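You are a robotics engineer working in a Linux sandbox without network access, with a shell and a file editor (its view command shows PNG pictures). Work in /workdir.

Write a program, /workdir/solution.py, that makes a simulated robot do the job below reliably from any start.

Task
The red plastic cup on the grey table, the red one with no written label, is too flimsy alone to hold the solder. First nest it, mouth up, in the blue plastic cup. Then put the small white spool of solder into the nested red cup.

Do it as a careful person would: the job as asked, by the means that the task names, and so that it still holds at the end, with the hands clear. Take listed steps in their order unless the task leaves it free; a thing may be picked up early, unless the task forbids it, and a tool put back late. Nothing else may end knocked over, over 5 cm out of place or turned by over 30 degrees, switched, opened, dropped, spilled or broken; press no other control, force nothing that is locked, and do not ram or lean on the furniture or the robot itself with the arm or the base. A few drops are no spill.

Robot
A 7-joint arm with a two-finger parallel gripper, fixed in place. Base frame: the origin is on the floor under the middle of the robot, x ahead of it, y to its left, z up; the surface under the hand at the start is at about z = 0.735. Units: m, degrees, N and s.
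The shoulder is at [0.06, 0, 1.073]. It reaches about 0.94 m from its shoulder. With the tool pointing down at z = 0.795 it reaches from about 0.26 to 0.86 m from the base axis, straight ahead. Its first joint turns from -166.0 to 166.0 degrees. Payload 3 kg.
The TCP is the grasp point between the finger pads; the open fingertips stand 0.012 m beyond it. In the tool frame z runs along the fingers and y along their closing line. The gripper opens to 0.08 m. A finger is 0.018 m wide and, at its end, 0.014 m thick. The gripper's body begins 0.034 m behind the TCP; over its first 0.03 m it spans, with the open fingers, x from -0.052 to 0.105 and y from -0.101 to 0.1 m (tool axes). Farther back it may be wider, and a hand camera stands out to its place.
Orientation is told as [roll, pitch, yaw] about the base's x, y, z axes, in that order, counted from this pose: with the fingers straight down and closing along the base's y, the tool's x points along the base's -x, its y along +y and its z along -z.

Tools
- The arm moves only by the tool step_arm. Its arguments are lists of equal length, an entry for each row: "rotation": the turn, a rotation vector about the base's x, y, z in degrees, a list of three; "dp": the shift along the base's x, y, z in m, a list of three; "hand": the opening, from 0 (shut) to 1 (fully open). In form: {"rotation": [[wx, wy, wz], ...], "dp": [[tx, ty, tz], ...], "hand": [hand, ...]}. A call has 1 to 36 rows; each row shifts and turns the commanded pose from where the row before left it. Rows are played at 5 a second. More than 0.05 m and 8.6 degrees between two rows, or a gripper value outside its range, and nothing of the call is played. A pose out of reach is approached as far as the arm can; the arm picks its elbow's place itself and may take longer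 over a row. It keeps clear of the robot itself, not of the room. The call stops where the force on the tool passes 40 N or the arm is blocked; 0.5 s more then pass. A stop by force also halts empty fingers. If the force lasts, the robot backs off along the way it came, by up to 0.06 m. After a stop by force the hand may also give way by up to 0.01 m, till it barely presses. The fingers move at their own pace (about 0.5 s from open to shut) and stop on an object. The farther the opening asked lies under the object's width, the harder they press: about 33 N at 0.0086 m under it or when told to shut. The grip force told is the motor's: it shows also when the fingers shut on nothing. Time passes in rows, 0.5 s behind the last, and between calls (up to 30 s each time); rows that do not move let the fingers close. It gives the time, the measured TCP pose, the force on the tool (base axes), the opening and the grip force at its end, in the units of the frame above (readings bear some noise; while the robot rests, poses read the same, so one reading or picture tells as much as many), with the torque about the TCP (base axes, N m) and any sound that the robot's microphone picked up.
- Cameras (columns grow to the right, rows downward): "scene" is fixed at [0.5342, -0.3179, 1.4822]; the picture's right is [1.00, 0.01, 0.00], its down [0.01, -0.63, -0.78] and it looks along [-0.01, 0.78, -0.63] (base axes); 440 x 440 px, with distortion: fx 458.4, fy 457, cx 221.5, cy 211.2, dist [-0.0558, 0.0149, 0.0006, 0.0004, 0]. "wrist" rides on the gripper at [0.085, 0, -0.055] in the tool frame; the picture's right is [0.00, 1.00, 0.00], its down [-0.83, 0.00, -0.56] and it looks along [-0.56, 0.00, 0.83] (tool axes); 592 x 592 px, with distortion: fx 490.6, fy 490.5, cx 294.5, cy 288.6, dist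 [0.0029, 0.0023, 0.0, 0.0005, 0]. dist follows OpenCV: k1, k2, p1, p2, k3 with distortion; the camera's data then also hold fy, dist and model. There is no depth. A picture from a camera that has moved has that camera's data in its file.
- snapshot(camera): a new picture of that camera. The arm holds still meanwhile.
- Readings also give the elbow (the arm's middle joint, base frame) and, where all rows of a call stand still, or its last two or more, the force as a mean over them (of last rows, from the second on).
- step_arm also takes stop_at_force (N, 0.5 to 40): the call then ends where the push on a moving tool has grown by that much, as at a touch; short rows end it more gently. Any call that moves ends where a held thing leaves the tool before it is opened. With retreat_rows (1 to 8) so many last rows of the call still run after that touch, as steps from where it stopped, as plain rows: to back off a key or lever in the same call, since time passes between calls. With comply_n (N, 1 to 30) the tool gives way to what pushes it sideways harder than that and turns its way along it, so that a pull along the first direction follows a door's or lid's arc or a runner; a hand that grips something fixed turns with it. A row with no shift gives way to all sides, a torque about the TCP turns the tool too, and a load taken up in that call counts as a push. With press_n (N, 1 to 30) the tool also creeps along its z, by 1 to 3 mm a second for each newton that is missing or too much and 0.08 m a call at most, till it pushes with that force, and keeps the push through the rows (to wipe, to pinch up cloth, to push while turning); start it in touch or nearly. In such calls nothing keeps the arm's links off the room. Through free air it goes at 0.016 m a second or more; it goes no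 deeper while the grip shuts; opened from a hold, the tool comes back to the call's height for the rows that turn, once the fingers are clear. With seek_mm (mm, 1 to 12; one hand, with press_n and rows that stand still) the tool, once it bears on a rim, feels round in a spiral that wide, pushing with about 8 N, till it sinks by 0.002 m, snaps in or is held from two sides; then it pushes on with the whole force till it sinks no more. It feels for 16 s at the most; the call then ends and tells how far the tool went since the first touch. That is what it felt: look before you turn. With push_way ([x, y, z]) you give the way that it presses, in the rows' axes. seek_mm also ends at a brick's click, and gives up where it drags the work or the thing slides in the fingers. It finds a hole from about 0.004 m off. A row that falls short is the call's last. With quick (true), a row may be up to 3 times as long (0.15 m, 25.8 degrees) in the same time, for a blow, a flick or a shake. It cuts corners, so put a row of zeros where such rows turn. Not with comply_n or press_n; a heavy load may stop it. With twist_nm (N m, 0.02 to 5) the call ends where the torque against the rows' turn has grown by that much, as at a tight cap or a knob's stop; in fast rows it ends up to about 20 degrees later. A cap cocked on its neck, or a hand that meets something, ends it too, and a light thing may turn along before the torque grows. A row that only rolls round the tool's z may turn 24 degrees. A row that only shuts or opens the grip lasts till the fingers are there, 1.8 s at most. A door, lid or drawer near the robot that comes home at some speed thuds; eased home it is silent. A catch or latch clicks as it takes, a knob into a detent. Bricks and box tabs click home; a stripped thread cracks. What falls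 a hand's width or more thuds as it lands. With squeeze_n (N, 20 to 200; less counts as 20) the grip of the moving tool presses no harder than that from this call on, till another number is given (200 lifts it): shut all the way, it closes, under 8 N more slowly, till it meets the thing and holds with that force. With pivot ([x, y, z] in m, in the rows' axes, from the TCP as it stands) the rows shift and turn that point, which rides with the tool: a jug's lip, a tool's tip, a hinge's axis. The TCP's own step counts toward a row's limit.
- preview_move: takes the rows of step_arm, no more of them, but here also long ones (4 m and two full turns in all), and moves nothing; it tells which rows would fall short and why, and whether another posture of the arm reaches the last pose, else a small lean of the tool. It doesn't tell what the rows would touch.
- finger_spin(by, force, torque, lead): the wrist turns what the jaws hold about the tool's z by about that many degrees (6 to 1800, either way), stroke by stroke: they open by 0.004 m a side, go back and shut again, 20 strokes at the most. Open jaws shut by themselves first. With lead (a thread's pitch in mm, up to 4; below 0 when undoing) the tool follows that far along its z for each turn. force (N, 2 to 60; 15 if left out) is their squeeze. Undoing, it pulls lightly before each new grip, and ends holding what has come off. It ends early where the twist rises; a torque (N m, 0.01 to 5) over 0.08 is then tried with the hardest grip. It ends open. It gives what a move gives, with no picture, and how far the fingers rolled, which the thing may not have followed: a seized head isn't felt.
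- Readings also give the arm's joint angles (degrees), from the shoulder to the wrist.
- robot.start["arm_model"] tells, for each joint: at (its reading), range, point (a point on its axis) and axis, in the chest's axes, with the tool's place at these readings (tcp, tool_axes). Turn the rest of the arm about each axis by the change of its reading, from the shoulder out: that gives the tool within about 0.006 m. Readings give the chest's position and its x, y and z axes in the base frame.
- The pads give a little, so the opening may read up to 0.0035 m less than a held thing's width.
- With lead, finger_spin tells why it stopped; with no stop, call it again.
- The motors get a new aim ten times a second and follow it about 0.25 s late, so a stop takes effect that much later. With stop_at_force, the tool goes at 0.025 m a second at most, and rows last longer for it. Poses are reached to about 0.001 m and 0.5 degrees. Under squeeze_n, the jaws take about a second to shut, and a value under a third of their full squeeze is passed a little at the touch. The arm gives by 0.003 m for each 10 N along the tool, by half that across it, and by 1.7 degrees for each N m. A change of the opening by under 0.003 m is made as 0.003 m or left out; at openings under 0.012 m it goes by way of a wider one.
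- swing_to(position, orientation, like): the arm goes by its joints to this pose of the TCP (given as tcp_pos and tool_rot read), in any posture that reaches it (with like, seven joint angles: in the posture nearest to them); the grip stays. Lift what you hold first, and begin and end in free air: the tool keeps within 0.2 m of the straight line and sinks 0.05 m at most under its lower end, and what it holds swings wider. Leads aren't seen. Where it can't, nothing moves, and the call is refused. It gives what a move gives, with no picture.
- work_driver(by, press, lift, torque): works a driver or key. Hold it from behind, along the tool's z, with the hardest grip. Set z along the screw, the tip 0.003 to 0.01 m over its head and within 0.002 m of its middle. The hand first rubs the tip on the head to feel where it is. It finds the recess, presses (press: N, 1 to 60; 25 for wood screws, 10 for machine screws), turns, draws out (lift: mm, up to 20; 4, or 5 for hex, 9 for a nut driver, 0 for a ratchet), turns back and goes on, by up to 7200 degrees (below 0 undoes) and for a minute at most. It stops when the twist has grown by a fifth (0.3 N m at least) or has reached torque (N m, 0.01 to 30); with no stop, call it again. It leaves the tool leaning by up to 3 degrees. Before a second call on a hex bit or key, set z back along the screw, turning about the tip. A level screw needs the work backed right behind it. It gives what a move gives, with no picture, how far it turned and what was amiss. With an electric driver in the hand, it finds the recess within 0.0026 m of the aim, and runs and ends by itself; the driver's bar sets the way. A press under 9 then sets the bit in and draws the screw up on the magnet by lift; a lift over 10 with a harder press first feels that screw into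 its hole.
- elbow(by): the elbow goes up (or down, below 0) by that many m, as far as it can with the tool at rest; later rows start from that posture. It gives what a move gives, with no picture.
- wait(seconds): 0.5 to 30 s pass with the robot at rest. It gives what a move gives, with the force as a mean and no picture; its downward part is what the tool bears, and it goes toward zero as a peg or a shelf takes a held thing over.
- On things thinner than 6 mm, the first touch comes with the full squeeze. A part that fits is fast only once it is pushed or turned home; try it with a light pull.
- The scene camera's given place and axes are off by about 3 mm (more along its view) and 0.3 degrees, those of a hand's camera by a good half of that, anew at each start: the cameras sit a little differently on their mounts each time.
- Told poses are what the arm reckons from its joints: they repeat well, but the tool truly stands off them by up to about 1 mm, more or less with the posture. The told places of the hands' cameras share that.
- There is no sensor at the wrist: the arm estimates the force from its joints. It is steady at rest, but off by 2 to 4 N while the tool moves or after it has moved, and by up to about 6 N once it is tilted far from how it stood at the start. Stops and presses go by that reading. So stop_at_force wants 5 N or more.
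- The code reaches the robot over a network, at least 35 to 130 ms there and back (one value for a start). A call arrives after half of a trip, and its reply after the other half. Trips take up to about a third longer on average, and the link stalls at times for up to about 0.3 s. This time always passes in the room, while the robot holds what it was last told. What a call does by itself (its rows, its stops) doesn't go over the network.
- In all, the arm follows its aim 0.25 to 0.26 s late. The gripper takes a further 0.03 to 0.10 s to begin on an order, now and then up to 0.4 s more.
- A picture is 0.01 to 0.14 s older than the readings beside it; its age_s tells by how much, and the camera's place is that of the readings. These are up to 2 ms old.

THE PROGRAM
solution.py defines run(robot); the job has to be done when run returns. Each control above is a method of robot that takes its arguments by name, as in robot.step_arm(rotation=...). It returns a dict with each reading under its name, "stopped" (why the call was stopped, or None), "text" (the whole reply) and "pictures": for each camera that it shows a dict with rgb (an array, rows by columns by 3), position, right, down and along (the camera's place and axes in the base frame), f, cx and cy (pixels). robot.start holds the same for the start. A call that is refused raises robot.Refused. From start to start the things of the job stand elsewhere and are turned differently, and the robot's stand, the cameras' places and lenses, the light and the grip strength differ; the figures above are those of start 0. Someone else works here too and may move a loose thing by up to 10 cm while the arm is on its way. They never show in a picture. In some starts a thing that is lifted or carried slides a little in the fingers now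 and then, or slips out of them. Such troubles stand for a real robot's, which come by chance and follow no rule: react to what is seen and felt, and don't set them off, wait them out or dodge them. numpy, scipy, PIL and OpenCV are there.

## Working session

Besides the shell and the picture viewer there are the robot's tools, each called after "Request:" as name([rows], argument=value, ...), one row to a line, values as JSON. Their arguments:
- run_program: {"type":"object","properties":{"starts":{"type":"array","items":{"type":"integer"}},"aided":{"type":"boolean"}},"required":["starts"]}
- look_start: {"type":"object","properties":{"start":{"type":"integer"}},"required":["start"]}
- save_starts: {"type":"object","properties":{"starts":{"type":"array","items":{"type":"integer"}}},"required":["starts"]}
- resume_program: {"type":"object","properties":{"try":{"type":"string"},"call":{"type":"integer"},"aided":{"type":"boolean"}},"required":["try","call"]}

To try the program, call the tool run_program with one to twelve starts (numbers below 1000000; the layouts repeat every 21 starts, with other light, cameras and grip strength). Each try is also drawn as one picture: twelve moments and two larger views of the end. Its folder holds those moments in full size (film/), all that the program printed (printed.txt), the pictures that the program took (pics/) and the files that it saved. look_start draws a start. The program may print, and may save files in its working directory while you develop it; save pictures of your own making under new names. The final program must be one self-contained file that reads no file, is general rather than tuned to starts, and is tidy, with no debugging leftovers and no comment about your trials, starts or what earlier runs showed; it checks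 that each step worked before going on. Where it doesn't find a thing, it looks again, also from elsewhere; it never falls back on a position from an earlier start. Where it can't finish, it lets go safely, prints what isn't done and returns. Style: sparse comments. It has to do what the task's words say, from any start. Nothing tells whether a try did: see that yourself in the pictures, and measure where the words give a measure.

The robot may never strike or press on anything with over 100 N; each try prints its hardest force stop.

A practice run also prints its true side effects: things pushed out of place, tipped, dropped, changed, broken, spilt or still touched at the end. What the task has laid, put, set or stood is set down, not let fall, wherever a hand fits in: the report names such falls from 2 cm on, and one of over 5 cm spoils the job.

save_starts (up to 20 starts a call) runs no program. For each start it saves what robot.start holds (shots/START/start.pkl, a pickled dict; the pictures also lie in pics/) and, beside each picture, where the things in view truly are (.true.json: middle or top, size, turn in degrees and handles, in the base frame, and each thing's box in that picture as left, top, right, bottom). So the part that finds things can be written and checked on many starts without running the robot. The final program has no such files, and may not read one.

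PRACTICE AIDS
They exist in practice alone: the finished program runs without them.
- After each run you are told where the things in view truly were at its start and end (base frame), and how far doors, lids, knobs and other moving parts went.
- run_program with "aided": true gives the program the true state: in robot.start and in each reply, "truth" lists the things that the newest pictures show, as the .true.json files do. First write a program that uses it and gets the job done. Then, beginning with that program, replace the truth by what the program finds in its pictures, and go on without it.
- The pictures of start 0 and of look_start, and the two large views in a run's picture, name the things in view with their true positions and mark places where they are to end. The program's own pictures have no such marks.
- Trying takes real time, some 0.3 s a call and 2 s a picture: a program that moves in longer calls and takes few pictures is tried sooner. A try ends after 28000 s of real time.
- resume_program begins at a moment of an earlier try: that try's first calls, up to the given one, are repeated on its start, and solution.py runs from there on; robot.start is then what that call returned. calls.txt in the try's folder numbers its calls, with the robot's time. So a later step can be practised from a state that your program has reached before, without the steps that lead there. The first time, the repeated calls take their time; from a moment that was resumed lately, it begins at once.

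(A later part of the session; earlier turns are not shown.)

```bash
cd /workdir; ls; ls dev src; cat dev/build.sh; wc -l src/*.py; cat src/a_head.py src/b_view.py src/c_find.py
```

```text
dev
ov.py
pics
runs
shots
solution.py
src
start0
dev:
base.py
build.sh
data.py
mont.py
post.py
reg.py
snaps.py
sol.py
summ.py
t1.py
t10.py
t2.py
t2b.py
t2h.py
t3.py
t4.py
t5.py
t6.py
t7.py
t8.py
t9.py
trace.py
why.py

src:
a_head.py
b_view.py
c_find.py
d_things.py
e_arm.py
f_hand.py
g_job.py
#!/bin/bash
cd /workdir; cat src/*.py > solution.py
if [ "$1" = dev ]; then cat dev/trace.py >> solution.py; fi
python3 -c "import ast;ast.parse(open('solution.py').read())" && wc -l solution.py
   75 src/a_head.py
  127 src/b_view.py
   85 src/c_find.py
   86 src/d_things.py
   95 src/e_arm.py
  165 src/f_hand.py
  317 src/g_job.py
  950 total
"""Nest the unlabelled red cup in the blue cup, then put the solder spool into it."""
from collections import namedtuple

import cv2
import numpy as np
from scipy.ndimage import gaussian_filter1d, maximum_filter
from scipy.optimize import least_squares, minimize
from scipy.spatial.transform import Rotation

TABLE = 0.735
CUP_HEIGHT, RIM_R, WALL_R, FOOT_R = 0.12, 0.0485, 0.0455, 0.029
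WALL_SLOPE = 8.0
RIM_Z = TABLE + CUP_HEIGHT - 0.002
NEST_RISE = 0.027
SPOOL_R, SPOOL_HEIGHT = 0.029, 0.031
SPOOL_Z = TABLE + SPOOL_HEIGHT - 0.0015
CABINET_Z = TABLE + 0.328
TOPS = {"red": RIM_Z, "blue": RIM_Z, "nest": RIM_Z + NEST_RISE, "spool": SPOOL_Z}
NAMES = {"red": "the red cup", "blue": "the blue cup", "nest": "the nested cup",
         "spool": "the spool"}

MAX_OPENING, CUP_OPENING = 0.08, 0.034
RELEASE_OPENINGS = {"red": (0.014, 0.04), "spool": (0.066,)}  # a rim settles between the steps
PAD_AHEAD = 0.0035  # from the TCP to the middle of the pads
GRIP_WIDTHS = {"red": (-0.001, 0.012), "spool": (0.025, 0.062)}
CARRY_Z = 1.0
ROOM, LEAST_ROOM = 0.03, 0.006  # wanted and least gap between the robot and other things
YAWS = np.arange(-200.0, 340.0, 5.0)
UP = np.array([0.0, 0.0, 1.0])


class Trouble(Exception):
    """A step could not be done."""


def heading(degrees):
    a = np.radians(degrees)
    return np.stack([np.cos(a), np.sin(a), np.zeros_like(a)], -1)


def wrap(degrees):
    return (degrees + 180.0) % 360.0 - 180.0


def at_height(point, z):
    return np.array([point[0], point[1], z])


def apart(a, b):
    return float(np.hypot(a[0] - b[0], a[1] - b[1]))


def grid(xs, ys, zs):
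    return np.stack(np.meshgrid(xs, ys, zs, indexing="ij"), -1).reshape(-1, 3)


def tool_axes(pose):
    """Axes, as columns, of poses given as x, y, z, roll, pitch, yaw."""
    turn = Rotation.from_euler("xyz", np.asarray(pose)[..., 3:], degrees=True)
    return turn.as_matrix() * [-1.0, 1.0, -1.0]


def to_base(pose, points):
    return pose[:3] + points @ tool_axes(pose).T


def to_tool(pose, points):
    return (points - pose[:3]) @ tool_axes(pose)


def finger_corners(width):
    tip = grid([-0.011, 0.011], [width / 2, width / 2 + 0.016], [0.013])
    root = grid([-0.012, 0.012], [width / 2, width / 2 + 0.030], [-0.034])
    finger = np.vstack([tip, root])
    return [finger, finger * [1, -1, 1]]


class View:
    """A picture with its camera; `covers` are convex bodies that hide part of it."""

    def __init__(self, picture, covers=()):
        self.rgb = picture["rgb"].astype(np.float32)
        self.white = self.rgb.min(2)
        self.eye = np.array(picture["position"], float)
        self.axes = np.array([picture[k] for k in ("right", "down", "along")], float)
        self.focal = np.array([picture["f"], picture.get("fy", picture["f"])])
        self.middle = np.array([picture["cx"], picture["cy"]])
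        self.dist = np.array(picture.get("dist", np.zeros(5)), float)
        self.free = np.ones(self.white.shape, np.float32)
        for body in covers:
            self.free[self.outline(body) > 0] = 0
        self.free = cv2.erode(self.free, np.ones((9, 9), np.uint8))

    def project(self, points):
        local = (points - self.eye) @ self.axes.T
        x, y = np.moveaxis(local[..., :2] / np.maximum(local[..., 2:], 1e-3), -1, 0)
        k1, k2, p1, p2, k3 = self.dist
        r2 = np.minimum(x * x + y * y, 1.0)
        gain = 1 + r2 * (k1 + r2 * (k2 + r2 * k3))
        near = r2 < 1.0
        u = x * gain + near * (2 * p1 * x * y + p2 * (r2 + 2 * x * x))
        v = y * gain + near * (2 * p2 * x * y + p1 * (r2 + 2 * y * y))
        return np.clip(np.stack([u, v], -1) * self.focal + self.middle, -2e4, 2e4)

    def on_plane(self, pixel, z):
        matrix = np.eye(3)
        matrix[[0, 1], [0, 1]], matrix[:2, 2] = self.focal, self.middle
        x, y = cv2.undistortPoints(np.array([[pixel]], float), matrix, self.dist)[0, 0]
        ray = np.array([x, y, 1.0]) @ self.axes
        return self.eye + ray * (z - self.eye[2]) / min(ray[2], -1e-3)

    def outline(self, body):
        mask = np.zeros(self.white.shape, np.uint8)
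        hull = cv2.convexHull(np.round(self.project(body) * 8).astype(np.int32))
        return cv2.fillConvexPoly(mask, hull, 1, shift=3)

    def sample(self, image, points):
        """The image's values at a 2-D array of points, and which of them are in sight."""
        pixels = self.project(points).astype(np.float32)
        seen = cv2.remap(self.free, pixels, None, cv2.INTER_LINEAR) > 0.99
        return cv2.remap(image, pixels, None, cv2.INTER_LINEAR), seen

    def pixel_size(self, point):
        return np.linalg.norm(point - self.eye) / self.focal[0]


def is_colour(rgb, colour):
    r, g, b = np.moveaxis(rgb, -1, 0)
    if colour == "red":
        return (r > 1.45 * g + 8) & (r > 1.2 * b + 8)
    if colour == "blue":
        return (b > 1.5 * r + 6) & (b > 1.25 * g + 4)
    if colour == "yellow":
        return (np.minimum(r, g) > 1.6 * b + 25) & (g > 0.75 * r) & (r > 0.8 * g)
    return rgb.max(-1) < 1.4 * rgb.min(-1) + 8


Ring = namedtuple("Ring", "centre true_centre support coverage")


def ring_guesses(view, centre, span, radius, count):
    """Places on the level of `centre` where a bright disc of this radius may lie."""
    step, rays = 0.002, 40
    pad = int(radius / step) + 5
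    ticks = np.arange(-int(span / step) - pad, int(span / step) + pad + 1) * step
    points = centre + grid(ticks, ticks, [0.0]).reshape(len(ticks), len(ticks), 3)
    white, seen = view.sample(view.white, points)
    bright = cv2.dilate(white * seen, np.ones((3, 3), np.uint8))
    size = len(ticks) - 2 * pad
    total, number = np.zeros((2, size, size), np.float32)

    def shifted(offset):
        i, j = pad + np.round(offset[:2] / step).astype(int)
        return np.s_[i:i + size, j:j + size]

    for way in heading(np.arange(rays) * 360.0 / rays):
        a, b = shifted(way * (radius - 0.002)), shifted(way * (radius + 0.006))
        both = seen[a] & seen[b]
        total += both * np.clip((bright[a] - white[b]) / (bright[a] + white[b] + 20), -0.1, 0.2)
        number += both
    score = cv2.GaussianBlur(total / np.maximum(number, 0.5 * rays), (0, 0), 0.7)
    peaks = np.argwhere((score == maximum_filter(score, 7)) & (score > 0.05))
    peaks = sorted(peaks, key=lambda p: -score[tuple(p)])[:count]
    return [points[i + pad, j + pad] for i, j in peaks]


def fit_ring(view, centre, radius):
    """Fit a level circle to the outer edge of a bright disc. Its size gives its true height."""
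    ways = heading(np.arange(0.0, 360.0, 4.0))
    pixel = view.pixel_size(centre)
    centre, size = centre.copy(), radius
    for window in (0.006, 0.004, 0.002):
        offsets = np.linspace(-1, 1, 41) * (window + 3 * pixel)
        pitch = offsets[1] - offsets[0]
        white, seen = view.sample(view.white, centre + ways[:, None] * (size + offsets)[:, None])
        seen = seen.all(1)
        blur = max(0.8 * pixel, 0.0003) / pitch
        fall = -gaussian_filter1d(white, blur, axis=1, order=1, mode="nearest")
        best = fall.argmax(1)
        contrast = 2.5 * blur * fall.max(1) / (white.max(1) + 20)
        use = seen & (contrast > 0.06) & (best > 0) & (best < len(offsets) - 1)
        if use.sum() < 18:
            return None
        edge = (centre + ways * (size + offsets[best])[:, None])[use, :2]
        slack = max(0.7 * pixel, 0.0007)
        fit = least_squares(lambda c: np.hypot(*(edge - c[:2]).T) - c[2], [*centre[:2], size],
                            loss="cauchy", f_scale=slack / 2, x_scale=0.001)
        centre[:2], size = fit.x[:2], fit.x[2]
        if not 0.7 < size / radius < 1.4:
            return None
    true_centre = view.eye + (centre - view.eye) * radius / size
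    return Ring(centre, true_centre, (abs(fit.fun) < slack).sum() / seen.sum(), seen.mean())


def find_rings(view, centre, span, radius, count=8):
    rings = []
    for guess in ring_guesses(view, centre, span, radius, count) + [centre]:
        ring = fit_ring(view, guess, radius)
        if ring and ring.support > 0.6 and ring.coverage > 0.3:
            if all(apart(ring.centre, other.centre) > 0.004 for other in rings):
                rings.append(ring)
    return rings


class Cabinet:
    """The drive cabinet, in a frame that has the emergency stop at its origin."""
    TOP = np.array([[-0.034, -0.062], [0.152, -0.062], [0.152, 0.299], [-0.034, 0.299]])
    BOXES = np.array([[[-0.036, -0.064, 0.0], [0.17, 0.313, CABINET_Z + 0.003]],
                      [[-0.03, -0.078, 0.0], [0.018, -0.06, TABLE + 0.137]]])  # body, buttons

    def __init__(self, x, y, yaw):
        self.origin = np.array([x, y, 0.0])
        self.axes = np.array([heading(yaw), heading(yaw + 90.0), UP])

    def distance(self, points):
        local = (points - self.origin) @ self.axes.T
        button = local - [0.0, 0.0, CABINET_Z + 0.02]
        gap = np.linalg.norm(button, axis=-1) - 0.04
        for low, high in self.BOXES:
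            out = np.maximum(low - local, local - high)
            box = np.linalg.norm(np.maximum(out, 0), axis=-1) + np.minimum(out.max(-1), 0)
            gap = np.minimum(gap, box)
        return gap

    def hides(self, eye, point):
        return self.distance(np.linspace(eye, point, 120)).min() < -0.012

    def edge_score(self, views, gap):
        """Contrast across the edges of the top face, over all views."""
        ends = np.roll(self.TOP, -1, 0)
        along = (ends - self.TOP) / np.linalg.norm(ends - self.TOP, axis=1, keepdims=True)
        line = np.linspace(self.TOP, ends, 24)[1:-1]
        across = gap * along[:, ::-1] * [1, -1]
        local = np.stack([line - across, line + across]).reshape(2, -1, 2)
        points = self.origin + local @ self.axes[:2] + CABINET_Z * UP
        total, number = 0.0, 0
        for view in views:
            rgb, seen = view.sample(view.rgb, points)
            contrast = abs(rgb[0] - rgb[1]).max(-1) / (rgb.max((0, 2)) + 30)
            plain = is_colour(rgb[0], "grey") & (rgb[0].min(-1) > 60)
            both = seen.all(0)
            total += np.where(plain, np.minimum(contrast, 0.25), -0.05)[both].sum()
            number += both.sum()
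        return total / (number + 60)


def post_distance(points, centre, radius, top):
    side = np.linalg.norm(points[..., :2] - centre[:2], axis=-1) - radius
    above = points[..., 2] - top
    inside = np.minimum(np.maximum(side, above), 0)
    return np.hypot(np.maximum(side, 0), np.maximum(above, 0)) + inside


def blobs(mask, least):
    count, labels, stats, _ = cv2.connectedComponentsWithStats(mask.astype(np.uint8))
    return [labels == i for i in range(1, count) if stats[i, cv2.CC_STAT_AREA] >= least]


def stop_buttons(view):
    """Centres of yellow collars with a red cap, taken to lie on the cabinet's top."""
    red = is_colour(view.rgb, "red")
    for blob in blobs(is_colour(view.rgb, "yellow") & (view.free > 0), 60):
        border = cv2.dilate(blob.astype(np.uint8), np.ones((7, 7), np.uint8)) > 0
        if (border & red).sum() < 20:
            continue
        hull = cv2.convexHull(np.argwhere(blob)[:, ::-1].astype(np.float32))[:, 0]
        flat = np.array([view.on_plane(pixel, CABINET_Z)[:2] for pixel in hull], np.float32)
        centre, radius = cv2.minEnclosingCircle(flat * 1000)
        if 22 < radius < 38:
            yield np.array(centre) / 1000


def find_cabinet(views):
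    best, best_score = None, 0.1
    for button in [b for view in views for b in stop_buttons(view)]:
        yaw = max(np.arange(0.0, 360.0, 2.0),
                  key=lambda a: Cabinet(*button, a).edge_score(views, 0.012))
        guess = np.array([*button, yaw])
        for gap in (0.01, 0.005):
            fit = minimize(lambda v: -Cabinet(*v).edge_score(views, gap), guess,
                           method="Nelder-Mead", options={
                               "initial_simplex": guess + np.eye(4, 3) * [0.004, 0.004, 1.5],
                               "maxfev": 80})
            guess = fit.x
        if -fit.fun > best_score:
            best, best_score = Cabinet(*guess), -fit.fun
    return best
```

```bash
cd /workdir; cat src/d_things.py src/e_arm.py
```

```text
def cylinder(top, axis, height, top_r, foot_r):
    """Points on both ends of a cone that hangs down its axis from `top`."""
    ways = Rotation.align_vectors([axis], [UP])[0].apply(heading(np.arange(0.0, 360.0, 15.0)))
    return np.vstack([top + ways * top_r, top - axis * height + ways * foot_r])


def disc(centre, radii):
    return centre + heading(np.arange(0.0, 360.0, 10.0))[:, None] * np.array(radii)[:, None]


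def wall_share(view, rim, colour):
    """How much of a cup's visible outer wall has this colour; None if too little shows."""
    depth = np.linspace(0.015, 0.11, 14)[:, None]
    points = disc(rim, WALL_R - depth[:, 0] * np.tan(np.radians(WALL_SLOPE))) - depth * UP
    ray = view.eye - points
    crossing = points + ray * depth / ray[..., 2:]
    beside_rim = np.linalg.norm(crossing - rim, axis=-1) > RIM_R + 0.002 + view.pixel_size(rim)
    outward = (points - rim) * [1, 1, 0]
    facing = (outward * ray).sum(-1) / np.linalg.norm(outward, axis=-1) > 0.18 * ray[..., 2]
    rgb, seen = view.sample(view.rgb, points)
    use = seen & beside_rim & facing
    return is_colour(rgb[use], colour).mean() if use.sum() >= 20 else None


def on_grey_table(view, point):
    rgb, seen = view.sample(view.rgb, disc(at_height(point, TABLE), [0.05, 0.07, 0.09]))
    rgb = rgb[seen]
    rgb = rgb[~(is_colour(rgb, "blue") | is_colour(rgb, "red") & (rgb[:, 0] > 2 * rgb[:, 1]))]
    return len(rgb) < 10 or is_colour(rgb, "grey").mean() > 0.55


def looks_like_spool(view, top):
    """Whether an even white face with a dark bore lies here; None if too little shows."""
    rgb, seen = view.sample(view.rgb, disc(top, [0.002, 0.004, 0.014, 0.02, 0.025, 0.05]))
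    if seen[:, 2:5].mean() < 0.4 or seen[:, :2].mean() < 0.5 or not seen[:, 5].any():
        return None
    bore, face, around = (rgb[:, part][seen[:, part]] for part in np.split(np.arange(6), [2, 5]))
    level = np.median(face.min(-1))
    return (is_colour(face, "grey").mean() > 0.8 and np.percentile(face.min(-1), 15) > 0.7 * level
            and np.percentile(bore.min(-1), 30) < 0.75 * level
            and np.median(around.min(-1)) < 0.8 * level)


def tape_bearing(view, rim):
    """The direction of the dark tape that breaks the red cup's white rim, if it is in sight."""
    angles = np.arange(0.0, 360.0, 2.0)
    radii = np.linspace(RIM_R - 0.0025, RIM_R - 0.0005, 5)
    white, seen = view.sample(view.white, rim + heading(angles)[:, None] * radii[:, None])
    seen = seen.all(1)
    level = gaussian_filter1d(np.where(seen, white.mean(1), np.nan), 1.5, mode="wrap")
    if np.isnan(level).all() or np.nanmin(level) > 0.7 * np.nanmedian(level):
        return None
    return angles[np.nanargmin(level)]


def cup_is_filled(view, rim):
    """An empty cup is smoothly shaded inside; a thing in it shows sharp edges."""
    smooth = cv2.GaussianBlur(view.white, (0, 0), 1.5)
    slope = np.hypot(*np.gradient(smooth))
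    mouth = view.outline(disc(rim, [RIM_R - 0.01])[:, 0]) * view.free > 0
    return mouth.sum() > 2000 and np.percentile(slope[mouth], 98) > 0.06 * np.median(smooth[mouth])


def held_cup(view, pose, rim, axis):
    """Refit the rim's centre and the axis (tool frame) of the pinched cup to its red wall."""
    gain = np.where(is_colour(view.rgb, "red"), 1.0, -1.0) * view.free

    def placed(change):
        turn = Rotation.from_rotvec([change[0], change[1], 0.0], degrees=True)
        return turn.apply(rim) + change[2] * 0.001 * UP, turn.apply(axis)

    def wall(change):
        centre, way = placed(change)
        body = to_base(pose, cylinder(centre, way, CUP_HEIGHT - 0.002, WALL_R, FOOT_R))
        mouth = to_base(pose, cylinder(centre, way, 0.003, RIM_R, RIM_R))
        return gain[view.outline(body) > view.outline(mouth)]

    guess = np.array(max(([0.0, a, 0.0] for a in range(-48, 49, 6)), key=lambda c: wall(c).sum()))
    best = minimize(lambda c: -wall(c).sum(), guess, method="Nelder-Mead", options={
        "initial_simplex": guess + 3 * np.eye(4, 3), "maxfev": 90}).x
    pixels = wall(best)
    if len(pixels) < 4000 or pixels.mean() < 0.5:
        return None
    return placed(np.where(abs(best) > [5.0, 3.0, 6.0], best, 0.0))


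def box_points(low, high, pitch=0.025):
    ticks = [np.linspace(a, b, int(np.ceil((b - a) / pitch)) + 1) for a, b in zip(low, high)]
    points = grid(*ticks)
    return points[(np.isclose(points, low) | np.isclose(points, high)).any(1)]


HAND = np.vstack([box_points([-0.052, -0.102, -0.125], [0.036, 0.102, -0.034]),
                  box_points([0.036, -0.035, -0.115], [0.112, 0.035, -0.034])])


class Arm:
    """Kinematics of the arm, and its body as points and spheres."""

    def __init__(self, start):
        model = start["arm_model"]
        origin, chest = np.array(start["chest position"]), np.array(start["chest axes"])
        self.rest, self.limits = np.array(model["at"]), np.array(model["range"])
        self.axes = np.array(model["axis"]) @ chest
        self.axes /= np.linalg.norm(self.axes, axis=1, keepdims=True)
        self.points = origin + np.array(model["point"]) @ chest
        self.tcp = origin + np.array(model["tcp"]) @ chest
        self.tool = (np.array(model["tool_axes"]) @ chest).T
        self.shoulder = self.points[0]

    def azimuth(self, point):
        way = np.asarray(point)[..., :2] - self.shoulder[:2]
        return np.degrees(np.arctan2(way[..., 1], way[..., 0]))

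    def polar(self, azimuth, radius, z):
        return at_height(self.shoulder + radius * heading(azimuth), z)

    def forward(self, joints):
        turn, shift = np.tile(np.eye(3), (len(joints), 1, 1)), np.zeros((len(joints), 3))
        axes, points = [], []
        for axis, point, angle in zip(self.axes, self.points, (joints - self.rest).T):
            axes.append(turn @ axis)
            points.append(turn @ point + shift)
            turn = turn @ Rotation.from_rotvec(np.outer(angle, axis), degrees=True).as_matrix()
            shift = points[-1] - turn @ point
        return turn @ self.tcp + shift, turn @ self.tool, np.stack(axes, 1), np.stack(points, 1)

    def solve(self, poses, swivel=0.0):
        """Joint angles with the third joint at `swivel`, and whether they reach each pose."""
        azimuth, goal = self.azimuth(poses), tool_axes(poses)
        joints = np.tile([0.0, 15.0, swivel, 100.0, 0.0, 65.0, 0.0], (len(poses), 1))
        joints[:, 0], joints[:, 6] = azimuth - swivel, azimuth - poses[:, 5]
        moving = [0, 1, 3, 4, 5, 6]
        for _ in range(14):
            tcp, tool, axes, points = self.forward(joints)
            turn = Rotation.from_matrix(goal @ tool.transpose(0, 2, 1)).as_rotvec()
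            error = np.hstack([poses[:, :3] - tcp, 0.3 * turn])
            rates = np.dstack([np.cross(axes, tcp[:, None] - points), 0.3 * axes])[:, moving]
            normal = rates @ rates.transpose(0, 2, 1) + 1e-4 * np.eye(6)
            step = np.degrees(np.linalg.solve(normal, rates @ error[..., None])[..., 0])
            joints[:, moving] += step / np.maximum(abs(step).max(1, keepdims=True) / 25, 1)
        inside = (joints > self.limits[:, 0] + 6) & (joints < self.limits[:, 1] - 6)
        return joints, inside.all(1) & (abs(error).max(1) < 0.001) & (joints[:, 3] > 36)

    def clearance(self, poses, carried, distance, swivels):
        """The least gap to the obstacles at each pose; -1 where the pose is out of reach."""
        turn = tool_axes(poses).transpose(0, 2, 1)
        hand = poses[:, None, :3] + HAND @ turn
        gap = np.minimum(distance(hand).min(1), hand[..., 2].min(1) - TABLE)
        gap = np.minimum(gap, distance(poses[:, None, :3] + carried @ turn).min(1))
        in_reach = np.zeros(len(poses), bool)
        for swivel in swivels:
            joints, reached = self.solve(poses, swivel)
            in_reach |= reached
            _, _, axes, points = self.forward(joints)
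            elbow, wrist, flange = points[:, 3], points[:, 5], points[:, 6]
            forearm, sideways, down = axes[:, 4], axes[:, 5], axes[:, 6]
            spheres = [(flange - s * down, 0.052) for s in (0.0, 0.04, 0.08, 0.12, 0.15)]
            spheres += [(wrist, 0.06), (elbow + 0.06 * axes[:, 3], 0.07),
                        (elbow - 0.06 * axes[:, 3], 0.07)]
            spheres += [(wrist + 0.082 * sideways - s * forearm, r)
                        for s, r in ((0.0, 0.058), (0.06, 0.045), (0.12, 0.04), (0.18, 0.04))]
            spheres += [(wrist - s * forearm, 0.062) for s in (0.18, 0.24, 0.3)]
            centres, radii = zip(*spheres)
            body = (distance(np.stack(centres, 1)) - radii).min(1)
            gap = np.where(reached, np.minimum(gap, body), gap)
        return np.where(in_reach, gap, -1.0)


def between(a, b, step, turn):
    """Evenly spaced poses from a (left out) to b."""
    count = max(np.linalg.norm(b[:3] - a[:3]) / step, np.linalg.norm(b[3:] - a[3:]) / turn, 1)
    return np.linspace(a, b, int(np.ceil(count)) + 1)[1:]


def raised(pose, z):
    pose = np.array(pose)
    pose[..., 2] = z
    return pose
```

```bash
cd /workdir; cat src/f_hand.py src/g_job.py; cat dev/t10.py; cat solution.py | head -120
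```

```text
Load = namedtuple("Load", "kind top axis origin")  # top and axis in the tool frame


class Mover:
    """Moves the arm around what is known to stand on the table."""

    def __init__(self, robot):
        self.robot, self.reading, self.arm = robot, robot.start, Arm(robot.start)
        self.opening = min(robot.start["width"], MAX_OPENING)
        self.cabinet, self.load, self.places = None, None, {}

    @property
    def joints(self):
        return np.array(self.reading["joint angles"])

    @property
    def pose(self):
        """The measured pose, its yaw counted through the turns of the last joint."""
        pose = np.array([*self.reading["tcp_pos"], *self.reading["tool_rot"]], float)
        rough = self.arm.azimuth(pose) - self.joints[6]
        pose[5] = rough + wrap(pose[5] - rough)
        return pose

    def load_body(self, grow=0.0):
        height, top_r, foot_r = {"red": (CUP_HEIGHT, RIM_R, FOOT_R),
                                 "spool": (SPOOL_HEIGHT, SPOOL_R, SPOOL_R)}[self.load.kind]
        return cylinder(self.load.top, self.load.axis, height + grow, top_r + grow, foot_r + grow)

    def gaps(self, poses, swivels, ignore=None):
        def distance(points):
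            gap = self.cabinet.distance(points) if self.cabinet else np.ones(points.shape[:-1])
            for kind, top in self.places.items():
                if kind != ignore:
                    radius = SPOOL_R if kind == "spool" else RIM_R + 0.003
                    gap = np.minimum(gap, post_distance(points, top, radius, top[2] + 0.003))
            return gap

        carried = finger_corners(max(self.opening, self.reading["width"]))
        carried += [self.load_body()] if self.load else []
        return self.arm.clearance(poses, np.vstack(carried), distance, swivels)

    def descent_gaps(self, poses, swivel, ignore):
        """The least gap on the way straight down to each pose."""
        levels = np.linspace(poses, raised(poses, CARRY_Z), 5).reshape(-1, 6)
        return self.gaps(levels, (swivel - 5.0, swivel + 5.0), ignore).reshape(5, -1).min(0)

    def choose(self, poses, cost, ignore):
        """The pose and arm posture that leave room enough at the least cost."""
        twist = poses[:, 5] - self.arm.azimuth(poses)
        cost = cost + 2e-5 * abs(poses[:, 5] - self.pose[5]) + 2e-5 * abs(twist - 20)
        usable = np.flatnonzero((twist > -105) & (twist < 195) & np.isfinite(cost))
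        choices = []
        for swivel in (0.0, 15.0, -15.0):
            gaps = self.descent_gaps(poses[usable], swivel, ignore)
            merit = np.minimum(gaps, ROOM) - cost[usable] - 1e-4 * abs(swivel)
            best = np.argmax(np.where(gaps > LEAST_ROOM, merit, -1))
            if gaps[best] > LEAST_ROOM:
                choices.append((merit[best], usable[best], swivel))
            if gaps[best] > ROOM:
                break
        if not choices:
            raise Trouble(f"there is no room for the hand at {NAMES[ignore]}")
        return max(choices)[1:]

    def move(self, waypoints, step=0.03, **guard):
        """Follow straight lines through the waypoints; tell whether the last was reached."""
        poses = [self.pose]
        for waypoint in waypoints:
            poses += list(between(poses[-1], waypoint, step, 7.0))
        poses = np.array(poses)
        turns = Rotation.from_euler("xyz", poses[:, 3:], degrees=True)
        rotations = (turns[1:] * turns[:-1].inv()).as_rotvec(degrees=True).tolist()
        shifts = np.diff(poses[:, :3], axis=0).tolist()
        for i in range(0, len(shifts), 36):
            rows = slice(i, i + 36)
            self.reading = self.robot.step_arm(
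                rotation=rotations[rows], dp=shifts[rows],
                hand=[self.opening / MAX_OPENING] * len(shifts[rows]), **guard)
            if self.reading["stopped"]:
                return False
        return np.linalg.norm(self.pose[:3] - poses[-1, :3]) < 0.006

    def go(self, *waypoints):
        arrived = self.move(waypoints, 0.022 if self.load else 0.035)
        self.check_grip()
        if not arrived:
            raise Trouble(f"the arm fell short ({self.reading['stopped']})")

    def rise(self):
        if self.pose[2] < CARRY_Z - 0.005:
            self.go(raised(self.pose, CARRY_Z))

    def routes(self, start, goal):
        yield [goal]
        top = max(start[2], goal[2])
        for z in (top, max(top, 1.15), max(top, 1.25)):
            yield [raised(start, z), raised(goal, z), goal]
            for pull in (0.06, 0.14, 0.25):
                vias = [raised(start, z), raised(goal, z)]
                for via in vias:
                    radius = max(apart(via, self.arm.shoulder) - pull, 0.36)
                    via[:3] = self.arm.polar(self.arm.azimuth(via), radius, z)
                yield [vias[1], goal]
                yield [vias[0], goal]
                yield [*vias, goal]

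    def travel(self, goal):
        """Go to a pose in the open by the first route that keeps clear of everything."""
        self.rise()
        start, tried = self.pose, []
        for route in self.routes(start, goal):
            legs = [between(a, b, 0.015, 6.0) for a, b in zip([start] + route, route)]
            gaps = self.gaps(np.vstack([start, *legs]), (-22.0, 22.0))
            tried.append((gaps[1:].min(), route))
            if gaps[1:].min() > min(ROOM, gaps[0], gaps[-1]) - 0.004 and gaps[1:].min() > 0:
                return self.go(*route)
        gap, route = max(tried, key=lambda entry: entry[0])
        if gap < LEAST_ROOM:
            raise Trouble("there is no free way for the arm")
        self.go(*route)

    def swing(self, pose, swivel):
        """Take up a pose in the open with a given posture; tell whether that was possible."""
        like = self.arm.solve(pose[None], swivel)[0][0]
        try:
            self.reading = self.robot.swing_to(
                position=pose[:3].tolist(), orientation=wrap(pose[3:]).tolist(), like=like.tolist())
        except self.robot.Refused:
            return False
        self.check_grip()
        return not self.reading["stopped"]

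    def make_room(self, goal, swivel, ignore):
        """Before a descent, move the elbow if the arm would come close to something."""
        def gap(angle):
            return self.descent_gaps(goal[None], angle, ignore)[0]

        if gap(self.joints[2]) < min(gap(swivel), ROOM) - 0.003:
            self.swing(self.pose, swivel)
        if gap(self.joints[2]) < LEAST_ROOM / 2:
            raise Trouble(f"the arm would touch something at {NAMES[ignore]}")

    def set_fingers(self, opening, **squeeze):
        self.opening = opening
        still = [[0.0, 0.0, 0.0]] * 3
        for _ in range(3):
            self.reading = self.robot.step_arm(
                rotation=still, dp=still, hand=[opening / MAX_OPENING] * 3, **squeeze)
            if (self.reading["width"] > opening - 0.004 if opening
                    else self.reading["grip_force"] > 15):
                return

    def check_grip(self):
        if self.load is None:
            return
        low, high = GRIP_WIDTHS[self.load.kind]
        if self.reading["grip_force"] < 5 or not low < self.reading["width"] < high:
            self.lose_load()

    def lose_load(self):
        kind, top = self.load.kind, to_base(self.pose, self.load.top)
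        self.places[kind], self.load = at_height(top, TOPS[kind]), None
        raise Trouble(f"{NAMES[kind]} is not in the fingers")


class Job(Mover):
    def __init__(self, robot):
        super().__init__(robot)
        self.tape = None

    def view(self, camera="wrist", refit=True):
        picture = self.robot.snapshot(camera=camera)["pictures"][camera]
        covers = [to_base(self.pose, c) for c in finger_corners(self.reading["width"])]
        if self.load and refit:
            self.refit_load(View(picture, covers))
        if self.load:
            covers.append(to_base(self.pose, self.load_body(0.003)))
        return View(picture, covers)

    def refit_load(self, view):
        """Follow the held thing as it slides in the fingers."""
        pose, load = self.pose, self.load
        if load.kind == "red":
            fit = held_cup(view, pose, load.top, load.axis)
            if fit is None:
                self.lose_load()
            self.load = load._replace(top=fit[0], axis=fit[1])
        else:
            rings = find_rings(view, to_base(pose, load.top), 0.015, SPOOL_R, 1)
            top = to_tool(pose, rings[0].true_centre) if rings else load.top
            if 0.003 < np.linalg.norm(top - load.top) < 0.02:
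                self.load = load._replace(top=top)

    def sightings(self, view, kind, centre, span):
        """Yield (merit, top) for what may be this thing; merit 0 if its colour is not in sight."""
        for ring in find_rings(view, centre, span, SPOOL_R if kind == "spool" else RIM_R, 12):
            reach = np.linalg.norm(ring.centre - view.eye)
            top = ring.true_centre if reach < 0.36 else ring.centre
            if (abs(ring.true_centre[2] - centre[2]) > 0.007 + 0.045 * reach
                    or apart(top, self.arm.shoulder) > 0.87 or not on_grey_table(view, top)
                    or self.cabinet and self.cabinet.hides(view.eye, top)):
                continue
            if kind == "spool":
                share = looks_like_spool(view, top)
            else:
                share = wall_share(view, at_height(top, RIM_Z), "red" if kind == "red" else "blue")
            expected = kind in self.places and apart(top, self.places[kind]) < 0.02
            if share is None or share > (0.25 if expected else 0.6):
                yield (share or 0.0) * ring.support, top

    def locate(self, view, kind, centre=None, span=0.14):
        """Update a thing's place from a view; tell whether it was seen."""
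        last = self.places.get(kind)
        others = [top for name, top in self.places.items() if name != kind]
        found = [(merit, top) for merit, top
                 in self.sightings(view, kind, last if centre is None else centre, span)
                 if merit or last is not None and apart(top, last) < 0.12
                 and all(apart(top, other) > 0.05 for other in others)]
        if not found:
            return False
        top = max(found, key=lambda entry: entry[0])[1]
        self.places[kind] = top if kind == "nest" else at_height(top, TOPS[kind])
        if kind == "red":
            bearing = tape_bearing(view, top)
            self.tape = self.tape if bearing is None else bearing
        return True

    def locate_anywhere(self, view, kind):
        return self.locate(view, kind, view.on_plane(view.middle, TOPS[kind]), 0.6)

    def lookout(self, bearing=None, radius=0.42, z=1.27):
        if bearing is None:
            bearing = np.clip(self.arm.azimuth(self.pose), -90.0, 90.0)
        tilt = self.pose[3:5] * bool(self.load)
        return np.array([*self.arm.polar(bearing, radius, z), *tilt, bearing])

    def survey(self, kinds, azimuth, views=()):
        """Look over the table from high up, ever farther to the sides, till all is found."""
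        views, missing = list(views), set(kinds)
        for offset in (0, -25, 25, -50, 50, -75, 75, -100, 100, -12, 12, -37, 37):
            bearing = np.clip(azimuth + offset, -150.0, 150.0)
            if not any(self.swing(self.lookout(bearing, r, 1.38), 0.0) for r in (0.36, 0.45)):
                continue
            views.append(self.view())
            if self.cabinet is None and len(views) > 2:
                self.cabinet = find_cabinet(views)
            missing -= {kind for kind in kinds if self.locate_anywhere(views[-1], kind)}
            if not missing and self.cabinet:
                return
        if missing:
            raise Trouble(" and ".join(NAMES[kind] for kind in sorted(missing)) + " could not be found")

    def find_all(self):
        scene = View(self.robot.start["pictures"]["scene"])
        azimuth = self.arm.azimuth(scene.on_plane(scene.middle, TABLE))
        self.move([raised(self.pose, self.pose[2] + 0.06), self.lookout()])
        if self.pose[2] < CABINET_Z + 0.13:
            raise Trouble("the arm could not rise to look around")
        self.survey(("red", "blue", "spool"), azimuth, [scene])

    def watch(self, kind):
        """Look at a thing, and again till it rests if it has moved. Give the last view, or None."""
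        tolerance = 0.004
        for _ in range(12):
            before, view = self.places[kind], self.view()
            if not self.locate(view, kind):
                return None
            if apart(before, self.places[kind]) < tolerance:
                return view
            tolerance = 0.001
            self.reading = self.robot.wait(seconds=0.5)
        raise Trouble(f"{NAMES[kind]} does not come to rest")

    def search(self, kind):
        """Find a thing again that is not where it was."""
        before = self.places[kind]
        if not self.locate_anywhere(self.view("scene", refit=False), kind) or apart(before, self.places[kind]) < 0.015:
            self.travel(self.lookout())
            self.survey((kind,), self.arm.azimuth(before))

    def home_in(self, kind, options, hover):
        """Bring the hand `hover` above the best of the optional poses at a thing; give that pose."""
        def holds(planned):
            if not self.watch(kind):
                self.rise()
                self.search(kind)
                return None
            poses, cost = options()
            change = abs(poses[index] - planned)
            if np.isfinite(cost[index]) and change[:3].max() < 0.008 and change[3:].max() < 4:
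                return poses[index]

        for _ in range(8):
            poses, cost = options()
            index, swivel = self.choose(poses, cost, kind)
            goal = poses[index]
            self.travel(raised(goal, CARRY_Z))
            self.make_room(goal, swivel, kind)
            for height in (0.17, hover):
                self.go(raised(goal, min(goal[2] + height, CARRY_Z)))
                goal = holds(goal)
                if goal is None:
                    break
            else:
                if apart(goal, self.pose) > 0.002:
                    self.go(raised(goal, self.pose[2]))
                return goal
        raise Trouble(f"the hand could not be lined up with {NAMES[kind]}")

    def cup_grasps(self):
        """Pinches on the rim, the fingers leaning with the wall and clear of the tape."""
        yaw, side = grid(YAWS, [1.0, -1.0], [0.0]).T[:2]
        outward = yaw + 90.0 * side
        tcp = self.places["red"] + WALL_R * heading(outward) - 0.009 * UP
        cost = np.zeros(len(yaw))
        if self.tape is not None:
            cost[abs(wrap(outward - self.tape)) < 40] = np.inf
        return np.column_stack([tcp, -WALL_SLOPE * side, 0 * yaw, yaw]), cost

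    def spool_grasps(self):
        """Grips on the winding, with the pads between the flanges."""
        yaw, pitch = grid(YAWS, [0.0, -10.0, 10.0, -17.0], [0.0]).T[:2]
        poses = np.column_stack([np.zeros((len(yaw), 4)), pitch, yaw])
        middle = at_height(self.places["spool"], TABLE + SPOOL_HEIGHT / 2 + 0.001)
        poses[:, :3] = middle - PAD_AHEAD * tool_axes(poses)[:, :, 2]
        return poses, 4e-4 * abs(pitch)

    def placings(self, top):
        """Poses that hold the load upright with its top at this place."""
        x, y, z = self.load.axis * [-1, 1, -1]
        poses = np.zeros((len(YAWS), 6))
        poses[:, 3:5], poses[:, 5] = np.degrees([np.arctan2(y, z), -np.arcsin(x)]), YAWS
        poses[:, :3] = top - tool_axes(poses) @ self.load.top
        return poses, np.zeros(len(YAWS))

    def take(self, kind, options, opening, squeeze):
        self.set_fingers(opening)
        grasp = self.home_in(kind, options, 0.055)
        if not self.move([grasp], 0.005, stop_at_force=10):
            raise Trouble(f"the fingers met something at {NAMES[kind]}")
        self.set_fingers(0.0, squeeze_n=squeeze)
        pose, top = self.pose, self.places.pop(kind)
        self.load = Load(kind, to_tool(pose, top), UP @ tool_axes(pose), pose)
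        self.check_grip()
        self.rise()
        self.view()

    def check_target(self, kind):
        """Just before letting go, the blue wall must still show where it was."""
        self.check_grip()
        share = wall_share(self.view(refit=False), at_height(self.places[kind], RIM_Z), "blue")
        if share is not None and share < 0.0:
            raise Trouble(f"{NAMES[kind]} is no longer under the hand")

    def release(self):
        kind, self.load = self.load.kind, None
        for opening in RELEASE_OPENINGS[kind]:
            self.set_fingers(opening)
        if self.reading["width"] < self.opening - 0.008:
            raise Trouble("the fingers do not open")
        self.move([raised(self.pose, self.pose[2] + 0.03)], 0.008)
        self.rise()

    def nest_cup(self):
        if self.load is None:
            if apart(self.places["red"], self.places["blue"]) < RIM_R:
                self.search("red")
                self.search("blue")
            self.take("red", self.cup_grasps, CUP_OPENING, 30)
        seat = self.home_in(
            "blue", lambda: self.placings(at_height(self.places["blue"], TOPS["nest"])), 0.112)
        lowest = RIM_Z + 0.0165  # keeps the outer fingertip off the blue rim
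        self.move([raised(seat, max(seat[2] - 0.01, lowest))], 0.005, stop_at_force=6)
        self.check_target("blue")
        if self.pose[2] > max(seat[2], lowest) + 0.01:
            raise Trouble("the red cup did not go all the way into the blue cup")
        self.places["red"] = at_height(self.places["blue"], TOPS["nest"])
        self.release()

    def drop_poses(self):
        """The open fingers do not fit into the mouth, so their tips stay just above the rim."""
        poses, cost = self.placings(self.places["nest"])
        tips = np.vstack(finger_corners(MAX_OPENING)) @ tool_axes(poses[0]).T
        rim = max(self.places["nest"][2], TOPS["nest"])
        return raised(poses, rim + 0.005 - tips[:, 2].min()), cost

    def fill_cup(self):
        if self.load is None:
            self.take("spool", self.spool_grasps, MAX_OPENING, 40)
        goal = self.home_in("nest", self.drop_poses, 0.028)
        if not self.move([goal], 0.005, stop_at_force=8):
            self.check_grip()
            raise Trouble("the spool met the rim")
        self.check_target("nest")
        self.release()

    def inspect_nest(self):
        """Look into the nested cups from above, if need be from other sides; give the view."""
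        failed = []
        for _ in range(5):
            aim = self.places["nest"]
            poses = np.array([[aim[0], aim[1], CARRY_Z, 0.0, 0.0, yaw] for yaw in YAWS])
            cost = sum((0.03 * (abs(wrap(YAWS - yaw)) < 60) for yaw in failed), 0 * YAWS)
            self.travel(poses[self.choose(poses, cost, "nest")[0]])
            view = self.watch("nest")
            if view is None or abs(self.places["nest"][2] - TOPS["nest"]) > NEST_RISE / 2:
                self.places["nest"] = at_height(self.places["nest"], TOPS["nest"])
                failed.append(self.pose[5])
            elif apart(aim, self.places["nest"]) < 0.015:
                return view
            if len(failed) == 3:
                break
        return None

    def is_nested(self):
        """A rim must stand over the blue wall at the height of a fully nested cup."""
        apart_places = dict(self.places)
        self.places.pop("red", None)
        self.places["nest"] = at_height(self.places.pop("blue"), TOPS["nest"])
        if self.inspect_nest():
            return True
        self.places = apart_places
        return False

    def is_filled(self):
        view = self.inspect_nest()
        if view is None:
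            self.search("nest")
            view = self.inspect_nest()
        if view and cup_is_filled(view, self.places["nest"]):
            return True
        if "spool" not in self.places:
            self.travel(self.lookout())
            self.survey(("spool",), self.arm.azimuth(self.places["nest"]))
        return False

    def back_off(self):
        if self.load is None and self.opening == 0:
            self.set_fingers(min(self.reading["width"] + 0.03, MAX_OPENING))
        self.move([raised(self.pose, max(self.pose[2], CARRY_Z))], 0.02)

    def insist(self, step, is_done):
        """Repeat a step till a look confirms it."""
        reason = "a look did not confirm it"
        for _ in range(5):
            try:
                step()
            except Trouble as trouble:
                reason = trouble
                self.back_off()
            if self.load is None and is_done():
                return
        raise Trouble(reason)

    def let_go(self):
        """Set a held thing down where it was taken from, and clear the hand."""
        try:
            if self.load:
                origin = self.load.origin
                self.travel(raised(origin, CARRY_Z))
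                self.move([origin], 0.005, stop_at_force=6)
                self.release()
        except (Trouble, self.robot.Refused) as trouble:
            print(f"Setting it down failed: {trouble}.")
        self.back_off()


def run(robot):
    job = Job(robot)
    left = ["nesting the red cup in the blue cup", "putting the spool into the nested cup"]
    try:
        job.find_all()
        job.insist(job.nest_cup, job.is_nested)
        left.pop(0)
        job.insist(job.fill_cup, job.is_filled)
    except (Trouble, robot.Refused) as trouble:
        job.let_go()
        print(f"Not done: {' and '.join(left)}, because {trouble}.")
    else:
        print("Done: the red cup is nested in the blue cup and holds the spool.")
from data import *
class R: pass
for S in sorted(int(d) for d in os.listdir('/workdir/shots')):
    r=R(); r.start=pickle.load(open(f'/workdir/shots/{S}/start.pkl','rb')); m=Job(r); _,_,ax,pts=m.arm.forward(m.joints[None]); w=pts[0,5]
    rel=np.array([-.165,.165,0])-(w+.082*ax[0,5]); side=np.cross(ax[0,4],rel)[2]/np.hypot(*ax[0,4][:2])
    if side<.2 and m.arm.azimuth(m.pose)>90: print(S,'L%d'%(S%21),m.pose[:3].round(2),m.joints.round(0),'side %.3f'%side)
"""Nest the unlabelled red cup in the blue cup, then put the solder spool into it."""
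from collections import namedtuple

import cv2
import numpy as np
from scipy.ndimage import gaussian_filter1d, maximum_filter
from scipy.optimize import least_squares, minimize
from scipy.spatial.transform import Rotation

TABLE = 0.735
CUP_HEIGHT, RIM_R, WALL_R, FOOT_R = 0.12, 0.0485, 0.0455, 0.029
WALL_SLOPE = 8.0
RIM_Z = TABLE + CUP_HEIGHT - 0.002
NEST_RISE = 0.027
SPOOL_R, SPOOL_HEIGHT = 0.029, 0.031
SPOOL_Z = TABLE + SPOOL_HEIGHT - 0.0015
CABINET_Z = TABLE + 0.328
TOPS = {"red": RIM_Z, "blue": RIM_Z, "nest": RIM_Z + NEST_RISE, "spool": SPOOL_Z}
NAMES = {"red": "the red cup", "blue": "the blue cup", "nest": "the nested cup",
         "spool": "the spool"}

MAX_OPENING, CUP_OPENING = 0.08, 0.034
RELEASE_OPENINGS = {"red": (0.014, 0.04), "spool": (0.066,)}  # a rim settles between the steps
PAD_AHEAD = 0.0035  # from the TCP to the middle of the pads
GRIP_WIDTHS = {"red": (-0.001, 0.012), "spool": (0.025, 0.062)}
CARRY_Z = 1.0
ROOM, LEAST_ROOM = 0.03, 0.006  # wanted and least gap between the robot and other things
YAWS = np.arange(-200.0, 340.0, 5.0)
UP = np.array([0.0, 0.0, 1.0])


class Trouble(Exception):
    """A step could not be done."""


def heading(degrees):
    a = np.radians(degrees)
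    return np.stack([np.cos(a), np.sin(a), np.zeros_like(a)], -1)


def wrap(degrees):
    return (degrees + 180.0) % 360.0 - 180.0


def at_height(point, z):
    return np.array([point[0], point[1], z])


def apart(a, b):
    return float(np.hypot(a[0] - b[0], a[1] - b[1]))


def grid(xs, ys, zs):
    return np.stack(np.meshgrid(xs, ys, zs, indexing="ij"), -1).reshape(-1, 3)


def tool_axes(pose):
    """Axes, as columns, of poses given as x, y, z, roll, pitch, yaw."""
    turn = Rotation.from_euler("xyz", np.asarray(pose)[..., 3:], degrees=True)
    return turn.as_matrix() * [-1.0, 1.0, -1.0]


def to_base(pose, points):
    return pose[:3] + points @ tool_axes(pose).T


def to_tool(pose, points):
    return (points - pose[:3]) @ tool_axes(pose)


def finger_corners(width):
    tip = grid([-0.011, 0.011], [width / 2, width / 2 + 0.016], [0.013])
    root = grid([-0.012, 0.012], [width / 2, width / 2 + 0.030], [-0.034])
    finger = np.vstack([tip, root])
    return [finger, finger * [1, -1, 1]]


class View:
    """A picture with its camera; `covers` are convex bodies that hide part of it."""

    def __init__(self, picture, covers=()):
        self.rgb = picture["rgb"].astype(np.float32)
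        self.white = self.rgb.min(2)
        self.eye = np.array(picture["position"], float)
        self.axes = np.array([picture[k] for k in ("right", "down", "along")], float)
        self.focal = np.array([picture["f"], picture.get("fy", picture["f"])])
        self.middle = np.array([picture["cx"], picture["cy"]])
        self.dist = np.array(picture.get("dist", np.zeros(5)), float)
        self.free = np.ones(self.white.shape, np.float32)
        for body in covers:
            self.free[self.outline(body) > 0] = 0
        self.free = cv2.erode(self.free, np.ones((9, 9), np.uint8))

    def project(self, points):
        local = (points - self.eye) @ self.axes.T
        x, y = np.moveaxis(local[..., :2] / np.maximum(local[..., 2:], 1e-3), -1, 0)
        k1, k2, p1, p2, k3 = self.dist
        r2 = np.minimum(x * x + y * y, 1.0)
        gain = 1 + r2 * (k1 + r2 * (k2 + r2 * k3))
        near = r2 < 1.0
        u = x * gain + near * (2 * p1 * x * y + p2 * (r2 + 2 * x * x))
        v = y * gain + near * (2 * p2 * x * y + p1 * (r2 + 2 * y * y))
        return np.clip(np.stack([u, v], -1) * self.focal + self.middle, -2e4, 2e4)

    def on_plane(self, pixel, z):
        matrix = np.eye(3)
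        matrix[[0, 1], [0, 1]], matrix[:2, 2] = self.focal, self.middle
        x, y = cv2.undistortPoints(np.array([[pixel]], float), matrix, self.dist)[0, 0]
        ray = np.array([x, y, 1.0]) @ self.axes
        return self.eye + ray * (z - self.eye[2]) / min(ray[2], -1e-3)

    def outline(self, body):
        mask = np.zeros(self.white.shape, np.uint8)
        hull = cv2.convexHull(np.round(self.project(body) * 8).astype(np.int32))
        return cv2.fillConvexPoly(mask, hull, 1, shift=3)

    def sample(self, image, points):
        """The image's values at a 2-D array of points, and which of them are in sight."""
        pixels = self.project(points).astype(np.float32)
        seen = cv2.remap(self.free, pixels, None, cv2.INTER_LINEAR) > 0.99
```

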